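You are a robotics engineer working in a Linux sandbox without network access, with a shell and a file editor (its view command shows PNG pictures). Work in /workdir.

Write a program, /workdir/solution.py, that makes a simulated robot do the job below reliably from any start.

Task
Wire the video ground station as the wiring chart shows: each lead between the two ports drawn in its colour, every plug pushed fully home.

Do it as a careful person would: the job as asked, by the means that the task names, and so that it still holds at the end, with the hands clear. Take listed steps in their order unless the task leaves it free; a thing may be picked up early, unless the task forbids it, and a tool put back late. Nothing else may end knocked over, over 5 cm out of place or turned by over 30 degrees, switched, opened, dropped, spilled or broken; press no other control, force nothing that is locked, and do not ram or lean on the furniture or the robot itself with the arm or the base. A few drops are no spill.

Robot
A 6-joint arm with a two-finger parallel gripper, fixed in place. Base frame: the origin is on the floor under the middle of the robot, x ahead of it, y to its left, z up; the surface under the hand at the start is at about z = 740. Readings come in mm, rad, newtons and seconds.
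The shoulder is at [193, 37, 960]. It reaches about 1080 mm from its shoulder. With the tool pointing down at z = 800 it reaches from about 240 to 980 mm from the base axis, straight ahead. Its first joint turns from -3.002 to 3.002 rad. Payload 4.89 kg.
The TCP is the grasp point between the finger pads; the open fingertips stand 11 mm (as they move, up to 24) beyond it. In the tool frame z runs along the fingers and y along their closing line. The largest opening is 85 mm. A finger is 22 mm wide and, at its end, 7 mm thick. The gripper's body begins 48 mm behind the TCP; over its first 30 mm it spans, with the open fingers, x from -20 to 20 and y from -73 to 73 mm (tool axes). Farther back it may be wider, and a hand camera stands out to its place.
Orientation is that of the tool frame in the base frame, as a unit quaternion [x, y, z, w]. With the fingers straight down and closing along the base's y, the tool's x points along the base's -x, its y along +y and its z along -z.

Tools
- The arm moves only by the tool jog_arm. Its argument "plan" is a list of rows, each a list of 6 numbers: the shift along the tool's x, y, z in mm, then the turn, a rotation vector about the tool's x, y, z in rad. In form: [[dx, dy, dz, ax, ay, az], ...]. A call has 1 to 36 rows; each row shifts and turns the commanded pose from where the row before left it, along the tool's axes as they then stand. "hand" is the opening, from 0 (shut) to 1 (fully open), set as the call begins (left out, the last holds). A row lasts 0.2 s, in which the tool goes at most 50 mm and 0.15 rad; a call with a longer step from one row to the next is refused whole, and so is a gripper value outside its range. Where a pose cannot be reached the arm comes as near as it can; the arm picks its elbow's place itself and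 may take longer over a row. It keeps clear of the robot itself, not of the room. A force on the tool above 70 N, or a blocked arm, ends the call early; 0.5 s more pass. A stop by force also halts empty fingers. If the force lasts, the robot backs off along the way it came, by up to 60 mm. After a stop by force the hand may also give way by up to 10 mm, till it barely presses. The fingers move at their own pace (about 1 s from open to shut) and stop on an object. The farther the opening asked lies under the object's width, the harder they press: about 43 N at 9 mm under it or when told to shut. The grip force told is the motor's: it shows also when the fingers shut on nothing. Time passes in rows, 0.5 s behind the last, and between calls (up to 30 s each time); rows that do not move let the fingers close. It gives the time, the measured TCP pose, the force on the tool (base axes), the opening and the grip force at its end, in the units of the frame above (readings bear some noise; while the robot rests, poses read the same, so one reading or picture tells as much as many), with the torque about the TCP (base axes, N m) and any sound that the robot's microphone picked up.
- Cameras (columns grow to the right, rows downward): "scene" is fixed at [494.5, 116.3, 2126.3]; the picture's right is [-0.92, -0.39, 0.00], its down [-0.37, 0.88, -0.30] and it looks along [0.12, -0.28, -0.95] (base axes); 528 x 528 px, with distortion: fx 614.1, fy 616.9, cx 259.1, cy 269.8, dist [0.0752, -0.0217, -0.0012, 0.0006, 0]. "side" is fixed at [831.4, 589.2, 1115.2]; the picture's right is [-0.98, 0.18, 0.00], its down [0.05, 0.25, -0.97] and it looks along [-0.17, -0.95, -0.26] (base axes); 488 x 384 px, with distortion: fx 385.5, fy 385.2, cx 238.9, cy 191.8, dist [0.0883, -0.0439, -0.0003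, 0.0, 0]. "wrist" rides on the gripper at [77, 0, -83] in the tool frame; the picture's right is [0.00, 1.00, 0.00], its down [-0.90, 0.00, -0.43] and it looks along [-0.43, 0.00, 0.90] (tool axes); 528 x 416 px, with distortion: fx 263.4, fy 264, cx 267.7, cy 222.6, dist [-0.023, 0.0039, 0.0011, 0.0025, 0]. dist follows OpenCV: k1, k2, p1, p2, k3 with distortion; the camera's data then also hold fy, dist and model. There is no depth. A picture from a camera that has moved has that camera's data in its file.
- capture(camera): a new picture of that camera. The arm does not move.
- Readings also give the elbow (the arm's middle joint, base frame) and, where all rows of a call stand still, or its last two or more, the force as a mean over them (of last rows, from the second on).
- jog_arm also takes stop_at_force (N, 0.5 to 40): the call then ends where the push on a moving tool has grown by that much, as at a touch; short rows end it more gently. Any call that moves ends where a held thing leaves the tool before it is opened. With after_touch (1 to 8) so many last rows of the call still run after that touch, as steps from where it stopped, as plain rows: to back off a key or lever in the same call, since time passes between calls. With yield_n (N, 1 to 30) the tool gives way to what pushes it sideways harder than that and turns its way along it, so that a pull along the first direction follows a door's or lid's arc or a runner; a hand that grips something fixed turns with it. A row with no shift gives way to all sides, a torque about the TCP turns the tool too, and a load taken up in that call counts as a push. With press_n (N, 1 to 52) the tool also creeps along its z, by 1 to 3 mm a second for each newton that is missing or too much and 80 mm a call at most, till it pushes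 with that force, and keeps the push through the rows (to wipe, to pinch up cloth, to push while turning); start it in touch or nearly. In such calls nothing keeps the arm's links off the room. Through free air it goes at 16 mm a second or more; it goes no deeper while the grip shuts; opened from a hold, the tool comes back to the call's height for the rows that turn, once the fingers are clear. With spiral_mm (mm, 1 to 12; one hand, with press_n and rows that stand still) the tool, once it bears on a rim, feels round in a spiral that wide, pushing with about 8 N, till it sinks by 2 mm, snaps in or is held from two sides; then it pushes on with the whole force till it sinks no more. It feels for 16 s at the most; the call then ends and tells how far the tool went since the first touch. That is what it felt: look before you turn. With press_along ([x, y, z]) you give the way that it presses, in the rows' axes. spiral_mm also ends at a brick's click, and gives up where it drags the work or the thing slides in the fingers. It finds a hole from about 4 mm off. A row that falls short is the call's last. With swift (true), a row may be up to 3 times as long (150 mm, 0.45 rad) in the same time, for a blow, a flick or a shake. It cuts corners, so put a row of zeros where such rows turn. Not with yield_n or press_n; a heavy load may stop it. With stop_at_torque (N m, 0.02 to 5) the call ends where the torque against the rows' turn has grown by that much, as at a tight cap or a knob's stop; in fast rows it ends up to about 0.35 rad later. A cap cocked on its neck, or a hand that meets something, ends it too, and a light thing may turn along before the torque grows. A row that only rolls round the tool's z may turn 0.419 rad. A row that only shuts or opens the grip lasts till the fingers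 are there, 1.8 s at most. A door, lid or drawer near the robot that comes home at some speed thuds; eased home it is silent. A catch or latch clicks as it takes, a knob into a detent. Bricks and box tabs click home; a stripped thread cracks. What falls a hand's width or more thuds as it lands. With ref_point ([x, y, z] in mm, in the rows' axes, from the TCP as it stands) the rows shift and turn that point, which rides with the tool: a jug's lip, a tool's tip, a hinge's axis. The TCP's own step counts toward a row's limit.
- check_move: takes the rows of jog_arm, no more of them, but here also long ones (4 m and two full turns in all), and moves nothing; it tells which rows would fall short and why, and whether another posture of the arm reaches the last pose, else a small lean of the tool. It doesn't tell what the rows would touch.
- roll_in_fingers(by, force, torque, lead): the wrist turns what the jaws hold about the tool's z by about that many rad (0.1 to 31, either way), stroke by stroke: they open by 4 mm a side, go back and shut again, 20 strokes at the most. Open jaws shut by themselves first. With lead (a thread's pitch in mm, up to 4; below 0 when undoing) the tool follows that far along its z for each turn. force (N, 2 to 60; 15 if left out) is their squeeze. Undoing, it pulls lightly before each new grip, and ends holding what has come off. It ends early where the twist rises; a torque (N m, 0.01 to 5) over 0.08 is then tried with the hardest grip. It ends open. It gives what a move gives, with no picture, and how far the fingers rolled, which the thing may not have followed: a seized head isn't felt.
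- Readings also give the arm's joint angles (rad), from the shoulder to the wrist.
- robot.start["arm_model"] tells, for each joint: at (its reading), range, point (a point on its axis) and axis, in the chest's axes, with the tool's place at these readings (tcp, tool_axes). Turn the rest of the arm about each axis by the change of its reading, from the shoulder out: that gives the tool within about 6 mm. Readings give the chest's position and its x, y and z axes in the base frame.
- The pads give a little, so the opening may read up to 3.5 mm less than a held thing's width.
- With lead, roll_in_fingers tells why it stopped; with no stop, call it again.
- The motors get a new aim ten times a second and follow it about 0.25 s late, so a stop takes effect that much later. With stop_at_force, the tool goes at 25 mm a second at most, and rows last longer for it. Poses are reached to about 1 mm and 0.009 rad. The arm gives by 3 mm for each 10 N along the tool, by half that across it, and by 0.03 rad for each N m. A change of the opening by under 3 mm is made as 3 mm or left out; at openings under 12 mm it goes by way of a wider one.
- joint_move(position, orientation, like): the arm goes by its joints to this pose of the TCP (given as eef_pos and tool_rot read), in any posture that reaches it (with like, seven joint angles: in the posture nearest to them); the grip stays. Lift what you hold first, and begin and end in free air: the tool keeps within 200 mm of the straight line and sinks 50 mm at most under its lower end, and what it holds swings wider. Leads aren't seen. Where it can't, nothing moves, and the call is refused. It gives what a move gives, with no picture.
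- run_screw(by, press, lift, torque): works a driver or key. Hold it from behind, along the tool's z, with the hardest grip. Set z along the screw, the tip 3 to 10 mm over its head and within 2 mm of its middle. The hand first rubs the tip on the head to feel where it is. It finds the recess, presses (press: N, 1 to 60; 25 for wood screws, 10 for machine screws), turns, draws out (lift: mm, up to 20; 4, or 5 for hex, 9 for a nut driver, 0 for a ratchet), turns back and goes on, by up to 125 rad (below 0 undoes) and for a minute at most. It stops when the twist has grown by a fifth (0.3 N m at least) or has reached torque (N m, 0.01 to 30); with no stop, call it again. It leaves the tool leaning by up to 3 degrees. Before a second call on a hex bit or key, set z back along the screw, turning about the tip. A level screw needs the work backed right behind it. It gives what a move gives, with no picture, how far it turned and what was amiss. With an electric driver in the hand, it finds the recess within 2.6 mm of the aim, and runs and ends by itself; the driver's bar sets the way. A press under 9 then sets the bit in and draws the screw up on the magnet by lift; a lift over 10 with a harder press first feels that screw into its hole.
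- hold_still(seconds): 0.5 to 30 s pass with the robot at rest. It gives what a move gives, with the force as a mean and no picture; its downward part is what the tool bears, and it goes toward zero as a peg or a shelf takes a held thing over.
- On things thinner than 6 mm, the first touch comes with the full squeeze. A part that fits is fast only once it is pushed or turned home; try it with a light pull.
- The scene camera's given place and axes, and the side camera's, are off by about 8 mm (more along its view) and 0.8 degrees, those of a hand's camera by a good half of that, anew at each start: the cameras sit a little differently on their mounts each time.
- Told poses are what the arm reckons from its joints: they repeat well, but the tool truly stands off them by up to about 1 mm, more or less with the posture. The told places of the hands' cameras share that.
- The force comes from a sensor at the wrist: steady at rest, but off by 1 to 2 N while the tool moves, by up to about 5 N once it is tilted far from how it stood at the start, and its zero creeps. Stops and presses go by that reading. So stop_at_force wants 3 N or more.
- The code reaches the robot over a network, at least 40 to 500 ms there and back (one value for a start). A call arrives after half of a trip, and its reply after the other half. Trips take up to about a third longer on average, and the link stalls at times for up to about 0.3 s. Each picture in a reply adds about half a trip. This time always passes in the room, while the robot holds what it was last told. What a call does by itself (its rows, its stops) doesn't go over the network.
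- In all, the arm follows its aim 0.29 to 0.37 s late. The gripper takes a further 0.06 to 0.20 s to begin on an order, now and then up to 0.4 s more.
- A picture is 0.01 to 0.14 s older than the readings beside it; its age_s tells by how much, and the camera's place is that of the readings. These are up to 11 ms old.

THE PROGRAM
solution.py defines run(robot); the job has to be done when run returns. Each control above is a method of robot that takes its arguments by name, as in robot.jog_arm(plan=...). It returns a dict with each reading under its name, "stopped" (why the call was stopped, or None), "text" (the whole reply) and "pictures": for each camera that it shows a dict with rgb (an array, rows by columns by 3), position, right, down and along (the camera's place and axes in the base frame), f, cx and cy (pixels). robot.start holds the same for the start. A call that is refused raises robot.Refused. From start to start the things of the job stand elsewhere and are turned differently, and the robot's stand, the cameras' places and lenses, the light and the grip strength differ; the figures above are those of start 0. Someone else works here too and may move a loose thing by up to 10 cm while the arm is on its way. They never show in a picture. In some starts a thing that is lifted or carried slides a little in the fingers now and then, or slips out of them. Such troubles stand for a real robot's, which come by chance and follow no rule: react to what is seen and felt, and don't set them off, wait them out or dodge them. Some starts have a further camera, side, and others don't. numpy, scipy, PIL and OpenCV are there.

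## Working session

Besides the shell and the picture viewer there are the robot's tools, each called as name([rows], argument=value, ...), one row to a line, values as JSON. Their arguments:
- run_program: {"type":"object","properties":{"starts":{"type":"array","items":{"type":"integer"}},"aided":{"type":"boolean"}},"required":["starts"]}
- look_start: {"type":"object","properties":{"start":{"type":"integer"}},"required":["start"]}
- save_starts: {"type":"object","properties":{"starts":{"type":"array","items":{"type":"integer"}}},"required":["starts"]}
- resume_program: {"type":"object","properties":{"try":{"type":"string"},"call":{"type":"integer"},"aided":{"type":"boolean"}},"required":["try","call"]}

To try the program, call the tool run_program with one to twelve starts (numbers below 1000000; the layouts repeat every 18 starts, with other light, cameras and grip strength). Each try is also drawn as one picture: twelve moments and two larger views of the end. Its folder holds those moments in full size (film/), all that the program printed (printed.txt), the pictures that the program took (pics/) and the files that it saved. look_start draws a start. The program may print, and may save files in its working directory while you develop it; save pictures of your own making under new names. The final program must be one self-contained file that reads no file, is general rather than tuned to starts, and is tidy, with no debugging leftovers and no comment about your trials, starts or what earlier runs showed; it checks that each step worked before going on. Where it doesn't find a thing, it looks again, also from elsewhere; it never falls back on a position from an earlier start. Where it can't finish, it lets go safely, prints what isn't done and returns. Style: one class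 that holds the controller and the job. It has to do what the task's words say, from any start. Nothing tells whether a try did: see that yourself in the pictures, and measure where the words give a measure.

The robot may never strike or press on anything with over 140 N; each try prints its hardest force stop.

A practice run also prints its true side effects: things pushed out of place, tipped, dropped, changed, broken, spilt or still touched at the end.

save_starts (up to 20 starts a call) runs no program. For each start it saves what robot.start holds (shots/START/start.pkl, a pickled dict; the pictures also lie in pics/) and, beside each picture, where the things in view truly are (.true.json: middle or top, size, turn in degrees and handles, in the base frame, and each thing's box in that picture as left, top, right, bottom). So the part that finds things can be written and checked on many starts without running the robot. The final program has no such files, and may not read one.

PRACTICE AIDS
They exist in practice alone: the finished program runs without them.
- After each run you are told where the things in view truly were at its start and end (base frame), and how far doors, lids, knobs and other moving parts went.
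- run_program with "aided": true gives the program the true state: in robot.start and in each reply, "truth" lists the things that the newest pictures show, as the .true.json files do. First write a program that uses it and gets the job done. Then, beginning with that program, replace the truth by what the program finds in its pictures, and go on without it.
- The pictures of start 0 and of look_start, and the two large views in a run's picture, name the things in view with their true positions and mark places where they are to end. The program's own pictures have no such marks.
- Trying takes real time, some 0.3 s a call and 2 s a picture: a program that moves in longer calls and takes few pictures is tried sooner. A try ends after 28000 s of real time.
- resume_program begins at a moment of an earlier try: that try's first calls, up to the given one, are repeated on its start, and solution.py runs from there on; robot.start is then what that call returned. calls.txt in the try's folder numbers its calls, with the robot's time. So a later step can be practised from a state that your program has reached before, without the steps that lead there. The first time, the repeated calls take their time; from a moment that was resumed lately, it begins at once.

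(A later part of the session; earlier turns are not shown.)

```bash
cd /workdir && wc -l src/*.py && cat src/a_base.py
```

```text
  256 src/a_base.py
  177 src/b_station.py
  213 src/c_plugs.py
  416 src/d_hands.py
   36 src/harness.py
   13 src/z_collect.py
 1111 total
"""Wire the video ground station as the chart on the wall shows."""
import functools
import itertools
from collections import namedtuple

import cv2
import numpy as np
from scipy.ndimage import distance_transform_edt, gaussian_filter1d, maximum_filter1d
from scipy.optimize import least_squares
from scipy.spatial import cKDTree
from scipy.spatial.transform import Rotation

# All lengths are in mm, angles in rad and forces in N.
UP = np.array([0.0, 0.0, 1.0])
NOMINAL_TABLE = 740.0

# The station: where the ports lie along the row of devices, from the battery to the screen.
PORT_NAMES = ["battery OUT", "hub IN", "hub OUT 1", "hub OUT 2", "receiver POWER", "receiver VIDEO",
              "recorder POWER", "recorder IN", "recorder OUT", "screen VIDEO"]
PORT_ALONG = np.array([0.0, 82.0, 125.0, 168.0, 247.0, 293.0, 367.0, 410.0, 453.0, 545.0])
PORT_HEIGHT = 36.0
RING_RADIUS, HOME_GAP = 8.5, 2.8
DEVICE_HEIGHT = 73.0
TABLE_ALONG, TABLE_OUT = (-130.0, 722.0), 268.0

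# What the hand keeps off, as ranges along the row, out from the faces and over the table:
# the devices, the aerials, the screen and the tabs that hold the devices down.
OBSTACLES = [(-60, 660, -300, 1, 0, 76), (228, 312, -90, -40, 0, 140), (500, 670, -200, -30, 0, 175),
             *[(along - 13, along + 13, 0, 22, -5, 6) for along in (125, 270, 410, 586)]]

# The hand's outline at places along the tool's z: the place, x from and to, and y beyond half the opening.
HAND_OUTLINE = np.array([(-160, -45, 95, 40), (-80, -40, 95, 55), (-64, -20, 20, 56), (-48, -20, 20, 52),
                         (-28, -20, 20, 41), (-18, -19, 19, 30), (-13, -14, 14, 22), (5, -11, 11, 14),
                         (23, -11, 11, 7)], float)
FULL_OPENING, GRASP_OPENING = 85.0, 21.0
GRASP_SETBACK, GRASP_DEPTH = 21.5, 18.7
HOVER, TRAVEL_HEIGHT = 55.0, 125.0

# The leads: hue and saturation of each colour, and the plugs' build.
COLOURS = {"red": (0.51, 1.5), "yellow": (1.33, 1.2), "green": (2.86, 0.9), "purple": (-0.91, 0.65), "white": None}
PIN_LENGTH = {"red": 10.0, "green": 10.0, "purple": 10.0, "yellow": 14.0, "white": 14.0}
BODY_LENGTH, RELIEF_LENGTH, AXIS_HEIGHT, CORD_LENGTH = 28.0, 10.0, 5.6, 290.0
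# The edges that a plug shows from above: how far ahead of the body's front each lies, and how far over the axis.
PLUG_EDGES = np.array([(-BODY_LENGTH - RELIEF_LENGTH, 1.9), (-BODY_LENGTH, 4.2), (0, 5.2)])

# A plug: the middle of its body's front face, the way that its pin points, and how clearly it was seen.
Plug = namedtuple("Plug", "colour front direction quality")
# A grid of points on the table, its spacing, their tints, and the points that each lead covers.
TableMap = namedtuple("TableMap", "points cell tints leads")


class GroundStationJob:
    """The arm's controller, its eyes and the wiring job."""

    def __init__(self, robot):
        self.robot = robot
        self.reading = robot.start
        self.arm = robot.start["arm_model"]
        self.aim = self.pose()
        self.table = NOMINAL_TABLE
        self.mount_error = np.zeros(6)
        camera = robot.start["pictures"]["wrist"]
        position, axes = self.pose()
        self.mount = (axes.T @ (camera["position"] - position), axes.T @ self.view_of(camera)["axes"])
        self.origin = self.along = self.inward = self.heading = self.ports = None
        self.grey, self.dice = np.ones(3), np.random.default_rng(0)
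        self.chart, self.seated, self.setbacks = None, set(), np.zeros(len(PORT_NAMES))

    # ------------------------------------------------------------------ moving

    def pose(self):
        return np.array(self.reading["eef_pos"], float), Rotation.from_quat(self.reading["tool_rot"]).as_matrix()

    @staticmethod
    def level(angle):
        return np.array([np.cos(angle), np.sin(angle), 0.0])

    @staticmethod
    def bearing(vector):
        return np.arctan2(vector[1], vector[0])

    def hand_axes(self, heading, tilt=0.0, roll=0.0):
        """Tool axes with the fingers down and the hand camera looking along the heading."""
        ahead = self.level(heading)
        axes = np.column_stack([-ahead, np.cross(UP, ahead), -UP])
        return axes @ Rotation.from_euler("XY", [roll, -tilt]).as_matrix()

    def jog(self, rows, **options):
        """Run rows on the arm and keep track of the commanded pose; False if they were stopped or fell short."""
        self.reading = self.robot.jog_arm(plan=np.asarray(rows, float).tolist(), **options)
        position, axes = self.aim
        for row in rows:
            position = position + axes @ row[:3]
            axes = axes @ Rotation.from_rotvec(row[3:]).as_matrix()
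        whole = not self.reading["stopped"] and "out of reach" not in self.reading["text"]
        astray = np.linalg.norm(self.pose()[0] - position) > 4 and np.linalg.norm(self.reading["force"]) < 5
        if astray and whole: print('  ASTRAY', (self.pose()[0] - position).round(1)) #DEV
        self.aim = (position, axes) if whole and not astray else self.pose()
        return whole

    def move(self, *poses, step=40.0, rest=0, **options):
        """Go through poses on straight lines; False if the arm was stopped on the way."""
        rows = []
        position, axes = self.aim
        for goal, goal_axes in poses:
            turn = Rotation.from_matrix(axes.T @ goal_axes).as_rotvec()
            count = int(np.ceil(max(np.linalg.norm(goal - position) / step, np.linalg.norm(turn) / 0.145) - 1e-4))
            for _ in range(count):
                rows.append(np.r_[axes.T @ (goal - position), turn] / count)
                axes = axes @ Rotation.from_rotvec(turn / count).as_matrix()
            position = goal
        rows += [np.zeros(6)] * max(rest, not rows)
        return all(self.jog(rows[k:k + 36], **options) for k in range(0, len(rows), 36))

    def straighten(self, goal, keep):
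        """Make up for the arm's standing off its aim, except in the direction `keep`."""
        error = goal - self.pose()[0]
        error -= (error @ keep) * keep
        if np.linalg.norm(error) > 0.4:
            self.move((self.aim[0] + 0.8 * error, self.aim[1]))

    def within_reach(self, position, axes):
        """The position, drawn in towards the robot until the arm reaches it."""
        for _ in range(20):
            if self.can_reach(position, axes):
                break
            position = position * [0.985, 0.985, 1]
        return position

    def travel(self, position, axes, opening):
        """Take the empty hand to a pose, rising first and sinking last, high enough to clear the leads and devices."""
        for _ in range(3):
            start, start_axes = self.aim
            turn = Rotation.from_matrix(start_axes.T @ axes).as_rotvec()
            for top in self.table + np.arange(TRAVEL_HEIGHT, 400, 15):
                first = self.within_reach(np.r_[start[:2], max(start[2], top)], start_axes)
                last = self.within_reach(np.r_[position[:2], max(position[2], top)], axes)
                if all(self.is_clear(first + share * (last - first) - 8 * UP,
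                                     start_axes @ Rotation.from_rotvec(share * turn).as_matrix(),
                                     max(opening, self.reading["width"])) for share in np.linspace(0, 1, 15)):
                    break
            if self.move((first, start_axes), (last, axes), (position, axes), step=45, hand=opening / FULL_OPENING):
                return True
            if self.reading["stopped"] and not self.move((self.aim[0] + 50 * UP, self.aim[1]), stop_at_force=20):
                raise RuntimeError("the arm is blocked")
        return False

    def can_reach(self, position, axes):
        """Whether the arm gets to this pose with its elbow still a little bent."""
        arm = self.arm
        chest = np.array(self.robot.start["chest position"], float)
        start, limits = np.array(arm["at"]), np.array(arm["range"])
        angles = np.array(self.reading["joint angles"], float)
        for _ in range(40):
            turn, shift, joints = np.eye(3), np.zeros(3), []
            for point, axis, change in zip(arm["point"], arm["axis"], angles - start):
                joints.append((turn @ point + shift, turn @ axis))
                step = Rotation.from_rotvec(np.multiply(axis, change)).as_matrix()
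                shift, turn = shift + turn @ (point - step @ point), turn @ step
            tcp = turn @ arm["tcp"] + shift
            twist = Rotation.from_matrix(axes @ (turn @ np.transpose(arm["tool_axes"])).T).as_rotvec()
            error = np.r_[position - chest - tcp, 300 * twist]
            if np.linalg.norm(error) < 0.5:
                return True
            slopes = np.array([np.r_[np.cross(axis, tcp - point), 300 * axis] for point, axis in joints])
            change = slopes @ np.linalg.solve(slopes.T @ slopes + 25 * np.eye(6), error)
            angles = np.clip(angles + change * min(1, 0.4 / np.abs(change).max()), limits[:, 0], limits[:, 1])
            angles[3] = max(angles[3], 0.3)
        return False

    @staticmethod
    def finger_reach(opening):
        """How far the fingertips stand beyond the TCP."""
        return np.interp(opening, [13, 30, 60, 85], [23.5, 22.7, 18.5, 11])

    def is_clear(self, position, axes, opening=GRASP_OPENING):
        """Whether the hand in this pose keeps off the station and the plugs that are in."""
        depths = np.arange(-160, 23.1, 3)
        back, forth, aside = (np.interp(depths, HAND_OUTLINE[:, 0], column)[:, None] for column in HAND_OUTLINE.T[1:])
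        x, y = (share.ravel() for share in np.meshgrid(np.linspace(0, 1, 5), np.linspace(-1, 1, 11)))
        hand = np.stack(np.broadcast_arrays(back + (forth - back) * x, (aside + opening / 2) * y, depths[:, None]), -1)
        hand = np.stack(self.station_coordinates(position + hand @ axes.T), -1).reshape(-1, 3)
        plugs = [(PORT_ALONG[k] - 8, PORT_ALONG[k] + 8, 0, 48, 0, PORT_HEIGHT + 8) for k in self.seated]
        return not any(((hand > box[::2]) & (hand < box[1::2])).all(1).any() for box in OBSTACLES + plugs)

    def place(self, along, out, height):
        """A point given along the row of ports, out from the devices' faces and over the table."""
        return np.r_[(self.origin + along * self.along - out * self.inward)[:2], self.table + height]

    def station_coordinates(self, points):
        offset = points - self.origin
        return offset @ self.along, -(offset @ self.inward), points[..., 2] - self.table

    def look_from(self, along, out, height, turn=0.0, tilt=0.0, opening=GRASP_OPENING):
        """Take a hand picture from this place, or from the nearest one that the arm reaches."""
        axes = self.hand_axes(self.heading + turn, tilt)
        position = self.within_reach(self.place(along, out, height), axes)
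        while not self.is_clear(position - 10 * UP, axes, opening):
            position = self.within_reach(position + 10 * UP, axes)
        self.travel(position, axes, opening)
        return self.capture()

    # ------------------------------------------------------------------ cameras

    @staticmethod
    def view_of(picture):
        return {"rgb": picture["rgb"], "position": np.array(picture["position"], float),
                "axes": np.column_stack([picture["right"], picture["down"], picture["along"]]),
                "focal": np.array([picture["f"], picture.get("fy", picture["f"])]),
                "centre": np.array([picture["cx"], picture["cy"]]),
                "dist": np.array(picture.get("dist", np.zeros(5)), float)}

    def capture(self, camera="wrist"):
        view = self.view_of(self.robot.capture(camera=camera)["pictures"][camera])
        if camera != "wrist":
            return view
        axes = view["axes"] @ self.mount[1].T
        view.update(told=(view["position"], view["axes"]), tool=(view["position"] - axes @ self.mount[0], axes),
                    opening=self.reading["width"])
        return self.remounted(view, self.mount_error)

    @staticmethod
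    def remounted(view, error):
        """A hand camera's view, corrected for how the camera truly sits on its mount."""
        position, axes = view["told"]
        return {**view, "position": position + axes @ error[:3],
                "axes": axes @ Rotation.from_rotvec(error[3:]).as_matrix()}

    @staticmethod
    def project(view, points):
        local = (points - view["position"]) @ view["axes"]
        depth = np.maximum(local[..., 2], 1.0)
        x, y = local[..., 0] / depth, local[..., 1] / depth
        k1, k2, p1, p2, k3 = view["dist"]
        r2 = np.minimum(x * x + y * y, 2.5)
        gain = 1 + r2 * (k1 + r2 * (k2 + r2 * k3))
        bent = np.stack([x * gain + 2 * p1 * x * y + p2 * (r2 + 2 * x * x),
                         y * gain + p1 * (r2 + 2 * y * y) + 2 * p2 * x * y], -1)
        return bent * view["focal"] + view["centre"]

    @staticmethod
    def meet(view, points, on, normal):
        """Where the camera's rays through these points meet a plane."""
        rays = points - view["position"]
        return view["position"] + rays * ((on - view["position"]) @ normal / (rays @ normal))[..., None]

    @staticmethod
    def grid(origin, right, down, columns, rows):
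        return origin + columns[None, :, None] * right + rows[:, None, None] * down

    def sample(self, view, points, image=None):
        """What a view shows at a grid of points; 0 outside the picture."""
        image = view["rgb"] if image is None else image
        pixels = self.project(view, points).astype(np.float32)
        return cv2.remap(image.astype(np.float32), pixels, None, cv2.INTER_LINEAR)
```

```bash
cd /workdir && cat src/b_station.py
```

```text
    # ------------------------------------------------------------------ the station

    def set_station(self, origin, along):
        self.origin, self.along = origin, along / np.linalg.norm(along)
        self.inward = np.cross(UP, self.along)
        self.heading = np.arctan2(self.inward[1], self.inward[0])

    def spot_station(self, view):
        """Rough places of the station: an orange hub with a blue receiver beside it, nearest first."""
        cell = 5.0
        span = np.arange(-1300, 1300, cell)
        points = self.grid((self.table + DEVICE_HEIGHT) * UP, np.eye(3)[0], np.eye(3)[1], span, span)
        image = cv2.GaussianBlur(self.sample(view, points), (0, 0), 1.0) + 2

        def blobs(mask, least, most):
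            mask = cv2.morphologyEx(mask.astype(np.uint8), cv2.MORPH_OPEN, np.ones((7, 7)))
            count, labels = cv2.connectedComponents(mask)
            return [points[labels == k].mean(0) for k in range(1, count)
                    if least < (labels == k).sum() * cell ** 2 < most]

        red, green, blue = np.moveaxis(image, -1, 0)
        found = []
        for hub in blobs((red > 1.55 * green) & (green > 1.25 * blue) & (red > 3 * blue), 6000, 24000):
            around = (np.linalg.norm(points - hub, axis=-1) < 200) & (blue > 6)
            blueness = np.log(blue / red)
            navy = around & (blueness > max(np.median(blueness[around]) + 0.35, -0.1)) & (blue > 0.95 * green)
            for receiver in blobs(navy, 2500, 16000):
                gap = np.linalg.norm(receiver - hub)
                along = (receiver - hub) / gap
                if 115 < gap < 180 and np.cross(UP, along) @ hub > 0:
                    found.append((hub - PORT_ALONG[2] * along - 35 * np.cross(UP, along), along))
        return sorted(found, key=lambda guess: np.linalg.norm(guess[0] + PORT_ALONG[5] * guess[1]))

    def ring_likeness(self, view, points, cell):
        """How much each point of a grid on the devices' faces looks like the middle of a port's ring."""
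        span = np.arange(-12, 12.1, cell)
        radius = np.hypot(*np.meshgrid(span, span))
        ring = cv2.GaussianBlur(((radius < RING_RADIUS) & (radius > 2.8)).astype(np.float32), (0, 0), 0.7 / cell)
        image = np.sqrt(self.sample(view, points, view["rgb"].min(2)))
        border = len(span) // 2
        return np.pad(cv2.matchTemplate(image, ring, cv2.TM_CCOEFF_NORMED), border)

    def match_row(self, view):
        """Fit the row of ports to the rings that a view shows; False if they aren't there."""
        points = self.grid(self.place(0, 0, PORT_HEIGHT), self.along, UP, np.arange(-120, 670.0), np.arange(-70, 70.0))
        likeness = self.ring_likeness(view, points, 1.0)
        peaks = (likeness > 0.55) & (likeness == cv2.dilate(likeness, np.ones((13, 13))))
        rings = self.meet(view, points[peaks], (self.table + PORT_HEIGHT) * UP, UP)
        weights, best, matches = likeness[peaks] ** 2, 0, []
        for (a, first), (b, second) in itertools.permutations(enumerate(rings), 2):
            gap = np.linalg.norm(second - first)
            along = (second - first) / gap
            if gap < 150 or along @ self.along < 0.95:
                continue
            for i, j in np.argwhere(np.abs(PORT_ALONG - PORT_ALONG[:, None] - gap) < 0.04 * gap):
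                row = first + np.outer(PORT_ALONG - PORT_ALONG[i], along) * gap / (PORT_ALONG[j] - PORT_ALONG[i])
                misses = np.linalg.norm(row[:, None] - rings, axis=-1)
                fits = [(k, m.argmin()) for k, m in enumerate(misses) if m.min() < 5]
                score = sum(weights[m] for _, m in fits)
                if score > best:
                    best, matches = score, fits
        if len(matches) < 6:
            return False
        ports, seen = np.transpose(matches)
        along = np.polyfit(PORT_ALONG[ports], rings[seen], 1)[0]
        along /= np.linalg.norm(along)
        self.set_station(rings[seen].mean(0) - PORT_ALONG[ports].mean() * along, along)
        self.ports = self.origin + np.outer(PORT_ALONG, self.along)
        return True

    def find_station(self):
        view = self.view_of(self.robot.start["pictures"]["scene"])
        for swing in (0.5, -1.0, 0.5, 0.0):
            for origin, along in self.spot_station(view):
                self.set_station(origin, along)
                for out, height, tilt in ((200, 220, 0.5), (260, 250, 0.6)):
                    wide = self.look_from(270, out, height, tilt=tilt, opening=FULL_OPENING)
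                    if self.match_row(wide):
                        return wide
            position = Rotation.from_rotvec(swing * UP).apply(self.aim[0])
            position = np.r_[position[:2] * 480 / np.linalg.norm(position[:2]), self.table + 330]
            self.move((position, self.hand_axes(np.arctan2(position[1], position[0]))))
            view = self.capture("scene")
        raise RuntimeError("the ground station was not found")

    def find_ring(self, view, near, reach):
        """The middle of the port's ring that a view shows near a point of the faces, or None."""
        span = np.arange(-reach - 12, reach + 12.1, 0.5)
        points = self.grid(near, self.along, UP, span, span)
        likeness = self.ring_likeness(view, points, 0.5)
        if likeness.max() < 0.72:
            return None
        middle = points[np.unravel_index(likeness.argmax(), likeness.shape)]
        angles = np.linspace(0, 2 * np.pi, 36, endpoint=False)
        spokes = np.outer(np.cos(angles), self.along) + np.outer(np.sin(angles), UP)
        radii = np.linspace(5.5, 11.5, 25)
        for _ in range(2):
            profiles = self.sample(view, middle + spokes[:, None] * radii[:, None], view["rgb"].min(2))
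            inside, outside = profiles[:, :5].mean(1), profiles[:, -5:].mean(1)
            shares = (profiles - outside[:, None]) / np.maximum(inside - outside, 1)[:, None]
            edges = radii[0] + 0.25 * (np.clip(shares, -0.2, 1.2).sum(1) - 0.5)
            fit = least_squares(lambda c: edges - c[0] * np.cos(angles) - c[1] * np.sin(angles) - c[2],
                                [0, 0, RING_RADIUS], loss="cauchy", f_scale=0.2)
            middle = middle + fit.x[0] * self.along + fit.x[1] * UP
        return middle if (np.abs(fit.fun) < 0.6).mean() > 0.8 else None

    def fit_ports(self, views):
        """Solve for the ports and the hand camera's mounting error; gives how often each port was seen."""
        for reach in (14, 6, 3):
            seen = []
            for view in views:
                true = self.remounted(view, self.mount_error)
                rings = {k: self.find_ring(true, port, reach) for k, port in enumerate(self.ports)}
                rings = {k: self.project(true, ring) for k, ring in rings.items() if ring is not None}
                if rings:
                    seen.append((view, list(rings), np.array(list(rings.values()))))

            def misfit(x):
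                ports, wobble = x[6:36].reshape(10, 3), x[36:].reshape(-1, 3)
                parts = [x[:3] / 4, x[3:6] / 0.008, wobble.ravel() / 0.25, (ports - self.ports).ravel() / 10,
                         (ports[:, 2] - ports[:, 2].mean()) / 0.3,
                         [(ports[:, 2].mean() - self.table - PORT_HEIGHT) / 0.5]]
                for (view, indices, pixels), shift in zip(seen, wobble):
                    true = self.remounted(view, x[:6])
                    parts.append((self.project(true, ports[indices] + shift) - pixels).ravel() / 0.15)
                return np.concatenate(parts)

            start = np.r_[self.mount_error, self.ports.ravel(), np.zeros(3 * len(seen))]
            fit = least_squares(misfit, start, loss="soft_l1", x_scale="jac", max_nfev=25)
            self.mount_error, self.ports = fit.x[:6], fit.x[6:36].reshape(10, 3)
            along = np.polyfit(PORT_ALONG, self.ports * [1, 1, 0], 1)[0]
            self.set_station(self.ports.mean(0) - PORT_ALONG.mean() * along, along)
        self.fit = fit #DEV
        return np.bincount([k for _, indices, _ in seen for k in indices], minlength=10)

    def overview(self, along):
        return self.look_from(along, 50, 255, tilt=-0.15)

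    def feel_table(self):
        """Learn the table's colour, and its height from a touch with the fingertips at a bare spot."""
        view, axes = self.overview(300), self.hand_axes(self.heading)
        top = self.grid(self.place(110, 60, 0), self.along, -self.inward, np.arange(0, 360, 4), np.arange(0, 160, 4))
        grey = np.median(self.sample(view, top), axis=(0, 1)) + 0.1
        self.grey = grey / grey.mean()
        for along in (300, 220, 380, 300):
            spot = self.bare_spots(self.map_table([view]), self.place(along, 100, 0))[0] + self.finger_reach(13) * UP
            self.move((spot + 60 * UP, axes), hand=13 / FULL_OPENING, rest=2)
            if self.move((spot + 10 * UP, axes), step=5, stop_at_force=7):
                self.move((spot - 14 * UP, axes), step=1, stop_at_force=5)
            for _ in range(5):
                if self.reading["force"][2] < 3.5:
                    self.move((self.aim[0] - UP, axes), rest=2)
            touched, surprise = self.reading["force"][2] >= 3.5, self.pose()[0][2] - spot[2]
            print('table %.2f' % (self.table + surprise), self.reading['force']) #DEV
            self.move((spot + 110 * UP, axes))
            self.table += surprise
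            if touched and abs(surprise) < 2:
                return
            view = self.overview(300)
        raise RuntimeError("the table's height could not be felt")

    def survey(self):
        """Find every port to a fraction of a millimetre."""
        views = [self.find_station()]
        self.feel_table()
        for pose in ((70, 100, 110, 0, 0.5), (250, 55, 125, 0.9, 0), (270, 70, 100, 0, 0.3), (290, 55, 125, -0.9, 0),
                     (480, 100, 110, 0, 0.5)):
            views.append(self.look_from(*pose, FULL_OPENING))
        sightings = self.fit_ports(views)
        print('sightings', sightings, 'mount', self.mount_error.round(3).tolist(), 'cost %.1f heading %.2f' % (self.fit.cost, np.degrees(self.heading)), self.ports[0].round(1)) #DEV
        for out, height in ((90, 100), (140, 130)):
            if sightings.min() < 2:
                views += [self.look_from(along, out, height, 0, 0.2, FULL_OPENING) for along in PORT_ALONG[sightings < 2]]
                sightings = self.fit_ports(views)
        if sightings.min() < 2:
            raise RuntimeError(f"the port {PORT_NAMES[sightings.argmin()]} was not found")
```

```bash
cd /workdir && cat src/c_plugs.py
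```

```text
    # ------------------------------------------------------------------ seeing plugs and cords

    def tints(self, image, cell):
        """From 0 to 1 for each pixel, which spans `cell` mm: how much it has each lead's colour, and how black it is."""
        image = cv2.GaussianBlur(image.astype(np.float32), (0, 0), 0.7 / cell) / self.grey
        red, green, blue = np.moveaxis(image, -1, 0)
        light = image.mean(2)
        chroma = ((red - green) + 1j * ((red + green) / 2 - blue)) / (light + 8)
        ground = cv2.morphologyEx(light, cv2.MORPH_CLOSE, np.ones((int(8 / cell) * 2 + 1,) * 2))
        ground = cv2.medianBlur(np.clip(ground, 0, 255).astype(np.uint8), int(20 / cell) * 2 + 1) + 3.5
        plain = np.clip((0.45 - np.abs(chroma)) / 0.2, 0, 1)
        tints = {"white": plain * np.clip(((light + 3) / ground - 1.05) / 0.1, 0, 1),
                 "black": plain * np.clip((0.87 - (light + 3) / ground) / 0.3, 0, 1)}
        for colour, (hue, saturation) in ((c, tone) for c, tone in COLOURS.items() if tone):
            off = np.angle(chroma * np.exp(-1j * hue)) * saturation
            tints[colour] = np.exp(-(off / 0.5) ** 4) * np.clip((np.abs(chroma) / saturation - 0.27) / 0.3, 0, 1)
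        return {name: tint.astype(np.float32) for name, tint in tints.items()}

    def tints_of(self, view):
        if "tints" not in view:
            view["tints"] = self.tints(view["rgb"], 0.8)
        return view["tints"]

    def map_table(self, views, cell=1.5):
        """The tints on the table, each place from the nearest view that shows it past the fingers and seated plugs."""
        points = self.grid(self.place(0, 0, AXIS_HEIGHT), self.along, -self.inward,
                           np.arange(*TABLE_ALONG, cell), np.arange(0, TABLE_OUT, cell))
        nearest = np.full(points.shape[:2], np.inf)
        tints = {name: np.zeros(points.shape[:2], np.float32) for name in (*COLOURS, "black")}
        for view in views:
            position, axes = view["tool"]
            visible = np.ones(view["rgb"].shape[:2], np.uint8)
            hand = np.array([(x, sign * (aside + view["opening"] / 2 + 2), depth + 1) for sign in (-1, 1)
                             for depth, back, forth, aside in HAND_OUTLINE[2:] for x in (back, forth + 2)])
            box = np.array(list(itertools.product((-8, 8), (-BODY_LENGTH - 2, 0), (-7, 7)))) @ [self.along, self.inward, UP]
            for corners in [position + hand @ axes.T] + [self.ports[port] + box for port in self.seated]:
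                cv2.fillConvexPoly(visible, cv2.convexHull(self.project(view, corners).round().astype(np.int32)), 0)
            shown = self.sample(view, points, visible) > 0.99
            filled = distance_transform_edt(~shown, return_distances=False, return_indices=True)
            distance = np.where(shown, np.linalg.norm(points - view["position"], axis=-1), np.inf)
            for name, tint in self.tints(self.sample(view, points)[tuple(filled)], cell).items():
                tints[name] = np.where(distance < nearest, tint, tints[name])
            nearest = np.minimum(nearest, distance)
        return TableMap(points, cell, tints, {colour: points[tints[colour] > 0.55] for colour in COLOURS})

    def spot_plugs(self, table, colour):
        """Loose plugs of one colour, the clearest first: a bar of that colour with a black relief and a cord behind."""
        left, top, width, height = cv2.boundingRect((cv2.blur(table.tints[colour], (5, 5)) > 0.5).astype(np.uint8))
        window = np.s_[max(top - 30, 0):top + height + 30, max(left - 30, 0):left + width + 30]
        across, down = np.meshgrid(*[np.arange(-22, 23) * table.cell] * 2)
        angles, scores = np.arange(0, 2 * np.pi, np.pi / 18), []
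        for angle in angles:
            ahead, aside = across * np.cos(angle) + down * np.sin(angle), down * np.cos(angle) - across * np.sin(angle)

            def patch(start, end, inner, outer):
                inside = (ahead >= start) & (ahead <= end) & (np.abs(aside) >= inner) & (np.abs(aside) <= outer)
                return inside / inside.sum()

            def share(name, kernel):
                return cv2.filter2D(table.tints[name][window], -1, kernel, borderType=cv2.BORDER_CONSTANT)

            body = share(colour, patch(-13, 13, 0, 5) - patch(-13, 13, 9, 12.5) - 0.3 * patch(16, 31, 0, 4))
            tail = share("black", patch(-23, -16, 0, 2)) + np.minimum(share(colour, patch(-31, -26, 0, 2.5)), 0.6)
            scores.append(body * (0.35 + 0.4 * tail))
        points, best, turn, plugs = table.points[window], np.max(scores, 0), np.argmax(scores, 0), []
        while best.max() > 0.25 and len(plugs) < 2:
            at = np.unravel_index(best.argmax(), best.shape)
            direction = np.cos(angles[turn[at]]) * self.along - np.sin(angles[turn[at]]) * self.inward
            plugs.append(Plug(colour, points[at] + BODY_LENGTH / 2 * direction, direction, best[at]))
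            offsets = points - points[at]
            best[(np.abs(offsets @ direction) < 30) & (np.abs(offsets @ np.cross(UP, direction)) < 11)] = 0
        return plugs

    def trace_cord(self, table, plug):
        """Points of a plug's cord, each with the cord's direction there and its length up to the plug's front."""
        tint = cv2.GaussianBlur(table.tints[plug.colour], (0, 0), 0.8)
        at, way, cord = plug.front - (BODY_LENGTH + RELIEF_LENGTH) * plug.direction, self.bearing(-plug.direction), []
        turns, hidden = np.linspace(-0.6, 0.6, 25), 0
        while len(cord) < 20 and hidden < 6:
            ahead = at + np.array([self.level(way + turn) for turn in turns])[:, None] * np.arange(3, 11, 2)[:, None]
            along, out, _ = self.station_coordinates(ahead)
            cells = np.stack([along - TABLE_ALONG[0], out], -1).astype(np.float32) / table.cell
            shares = cv2.remap(tint, cells, None, cv2.INTER_LINEAR).mean(1)
            hidden = hidden + 1 if shares.max() < 0.15 else 0
            way += turns[(shares + 0.1 * np.cos(turns)).argmax()]
            at = at + 6 * self.level(way)
            cord.append(None if hidden else (np.r_[at[:2], self.table + 2], -self.level(way)))
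        return [(*place, BODY_LENGTH + RELIEF_LENGTH + 6 * (k + 1)) for k, place in enumerate(cord) if place and k]

    def plug_masks(self, view, pixels, front, direction):
        """How much of each pixel a plug's pin, body, relief and cord cover."""
        side = np.cross(UP, direction) / np.hypot(*direction[:2])
        angles = np.arange(6) * np.pi / 3
        hexagon = np.outer(np.cos(angles), side) + np.outer(np.sin(angles), np.cross(direction, side))
        rear, end = -BODY_LENGTH, -BODY_LENGTH - RELIEF_LENGTH
        parts = [(0, 9, 2.5, 2.5), (rear, 0, 6.5, 6.5), (end, rear, 2.5, 4.1), (end - 6, end, 1.9, 1.9)]
        foot = (view["position"] - front) @ direction
        masks = np.zeros((len(parts), len(pixels)))
        for k in np.argsort([-max(part[0] - foot, foot - part[1]) for part in parts]):
            start, stop, first, second = parts[k]
            corners = np.r_[front + start * direction + first * hexagon, front + stop * direction + second * hexagon]
            corners = self.project(view, corners)
            outline = corners[cv2.convexHull(corners.astype(np.float32), returnPoints=False)[:, 0]]
            normals = (np.roll(outline, -1, 0) - outline) @ [[0, -1], [1, 0]]
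            normals /= np.linalg.norm(normals, axis=1)[:, None]
            cover = 0.5 - 0.5 * np.tanh((pixels @ normals.T - (outline * normals).sum(1)).max(1))
            masks *= 1 - cover
            masks[k] = cover
        return masks

    def fit_plug(self, views, plug, slack=(10.0, 10.0, 4.0, 0.5, 0.2)):
        """Fit a plug's outline to pictures. Slack: how far it may be off ahead, aside, up, in yaw and in pitch."""
        side = np.cross(UP, plug.direction) / np.hypot(*plug.direction[:2])
        frame = np.column_stack([plug.direction, side, np.cross(plug.direction, side)])

        def posed(x):
            return plug.front + frame @ x[:3], frame @ [1, x[3], x[4]] / np.linalg.norm([1, x[3], x[4]])

        def misfit(x):
            parts = [x / slack]
            for view, pixels, colours in patches:
                masks = self.plug_masks(view, pixels, *posed(x))
                slopes = (pixels - pixels.mean(0)).T / 20
                basis = np.vstack([masks, 1 - masks.sum(0), slopes * masks[1], slopes * (1 - masks.sum(0))]).T
                paint = np.linalg.solve(basis.T @ basis + 1e-3 * np.eye(9), basis.T @ colours)
                parts.append((basis @ paint - colours).ravel())
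            return np.concatenate(parts)

        def slopes_of(x):
            steps = np.diag([0.2, 0.2, 0.2, 0.01, 0.01])
            return np.column_stack([(misfit(x + step) - misfit(x - step)) / (2 * step.max()) for step in steps])

        x, tints = np.zeros(5), [self.tints_of(view) for view in views]
        for margin in (7.0, 3.0):
            patches = []
            for view, tint in zip(views, tints):
                front, direction = posed(x)
                box = self.grid(front, direction, side, np.array([-42, 3 + margin]), np.array([-1, 1]) * (6.5 + margin))
                mask = np.zeros(view["rgb"].shape[:2], np.uint8)
                cv2.fillConvexPoly(mask, self.project(view, box).reshape(4, 2)[[0, 1, 3, 2]].round().astype(np.int32), 1)
                foreign = np.max([tint[colour] for colour in COLOURS if colour != plug.colour], 0)
                mask[cv2.dilate(foreign, np.ones((3, 3))) > 0.5] = 0
                if mask.sum() > 150:
                    colours = view["rgb"][mask > 0] + 8.0
                    light = colours.mean(1, keepdims=True)
                    colours = np.hstack([colours / light, 0.2 * np.log(light)])
                    patches.append((view, np.argwhere(mask)[:, ::-1], colours / (2 * np.linalg.norm(colours.std(0)))))
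            if not patches:
                return plug._replace(quality=0.0)
            fit = least_squares(misfit, x, slopes_of, loss="soft_l1", f_scale=0.2, x_scale=[1, 1, 1, 0.05, 0.05],
                                ftol=1e-3, max_nfev=15)
            x = fit.x
        return Plug(plug.colour, *posed(x), min(self.colour_share(view, plug.colour, *posed(x)) for view in views))

    def colour_share(self, view, colour, front, direction):
        """How much of a plug's body has its colour in a view; white also counts where it outshines its surroundings."""
        along, side = np.arange(-25.0, -2), np.cross(UP, direction)
        body = self.grid(front, direction, side, along, np.arange(-3.0, 4))
        share = self.sample(view, body, self.tints_of(view)[colour])
        if colour == "white":
            around = self.sample(view, self.grid(front, direction, side, along, np.r_[-18:-10, 11:19]))
            ratios = (self.sample(view, body) + 3) / (np.median(around, axis=(0, 1)) + 3)
            share = np.maximum(share, ratios.min(2) > 1.15)
        return share.mean()

    def plug_edges(self, view, front, direction, span):
        """How clearly a view shows the relief's end and the body's rear and front, for each shift along a plug."""
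        side = np.cross(UP, direction) / np.hypot(*direction[:2])
        edges = []
        for (place, height), sign in zip(PLUG_EDGES, (-1, 1, 0)):
            middle = front + place * direction + height * np.cross(direction, side)
            strip = self.grid(middle, direction, side, span, np.linspace(-0.5, 0.5, 5) * height)
            colours = self.sample(view, strip).mean(0) + 8
            light = colours.mean(1, keepdims=True)
            if sign:
                edges.append(sign * gaussian_filter1d(colours.max(1), 2.5, order=1) / colours.max())
            else:
                steps = gaussian_filter1d(np.hstack([colours / light, 0.3 * np.log(light)]), 2.5, axis=0, order=1)
                edges.append(np.linalg.norm(steps, axis=1))
        return edges

    def gap_at(self, view, port):
        """How far the plug in a port stands off the device's face; infinite if the view shows no plug there."""
        span = np.arange(-18, 6.1, 0.25)
        end, rear, _ = self.plug_edges(view, self.ports[port], self.inward, span)
        clearness = np.minimum(maximum_filter1d(end, 9), rear)
        gap = -span[clearness.argmax()]
        self.gaps = getattr(self, 'gaps', []) + ['%d:%.1f/%.3f' % (port, gap, clearness.max())] #DEV
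        share = self.colour_share(view, self.chart[port], self.ports[port] - gap * self.inward, self.inward)
        self.gaps[-1] += '/%.2f' % share #DEV
        return gap if clearness.max() > 0.015 and share > 0.35 else np.inf

    def read_chart(self):
        """Which colour the chart draws at each port."""
        cell, hues = 2.0, [colour for colour, tone in COLOURS.items() if tone]
        for along, out, height, tilt in ((272, 130, 260, 1.25), (200, 150, 290, 1.15), (330, 200, 300, 1.3)):
            view = self.look_from(along, out, height, tilt=tilt, opening=FULL_OPENING)
            wall = self.grid(self.place(0, -280, 0), self.along, UP, np.arange(-250, 800, cell), np.arange(140, 400, cell))
            tints = self.tints(self.sample(view, wall), cell)
            bars = np.array([cv2.blur(tints[colour], (3, 9)) for colour in hues])
            bars -= np.maximum(np.roll(bars, 7, -1), np.roll(bars, -7, -1))
            best, shown = 0, None
            for scale in np.arange(0.6, 0.95, 0.005):
                steps = np.round(PORT_ALONG * scale / cell).astype(int)
                rows = bars[:, ::2, np.arange(wall.shape[1] - steps[-1])[:, None] + steps]
                scores = np.sort(rows, -1)[..., -2:].sum((0, -1))
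                if scores.max() > best:
                    best, shown = scores.max(), rows[(slice(None), *np.unravel_index(scores.argmax(), scores.shape))]
            chart = [hues[column.argmax()] if column.max() > 0.35 else "white" for column in shown.T]
            if all(chart.count(colour) == 2 for colour in COLOURS):
                return chart
        raise RuntimeError("the wiring chart could not be read")
```

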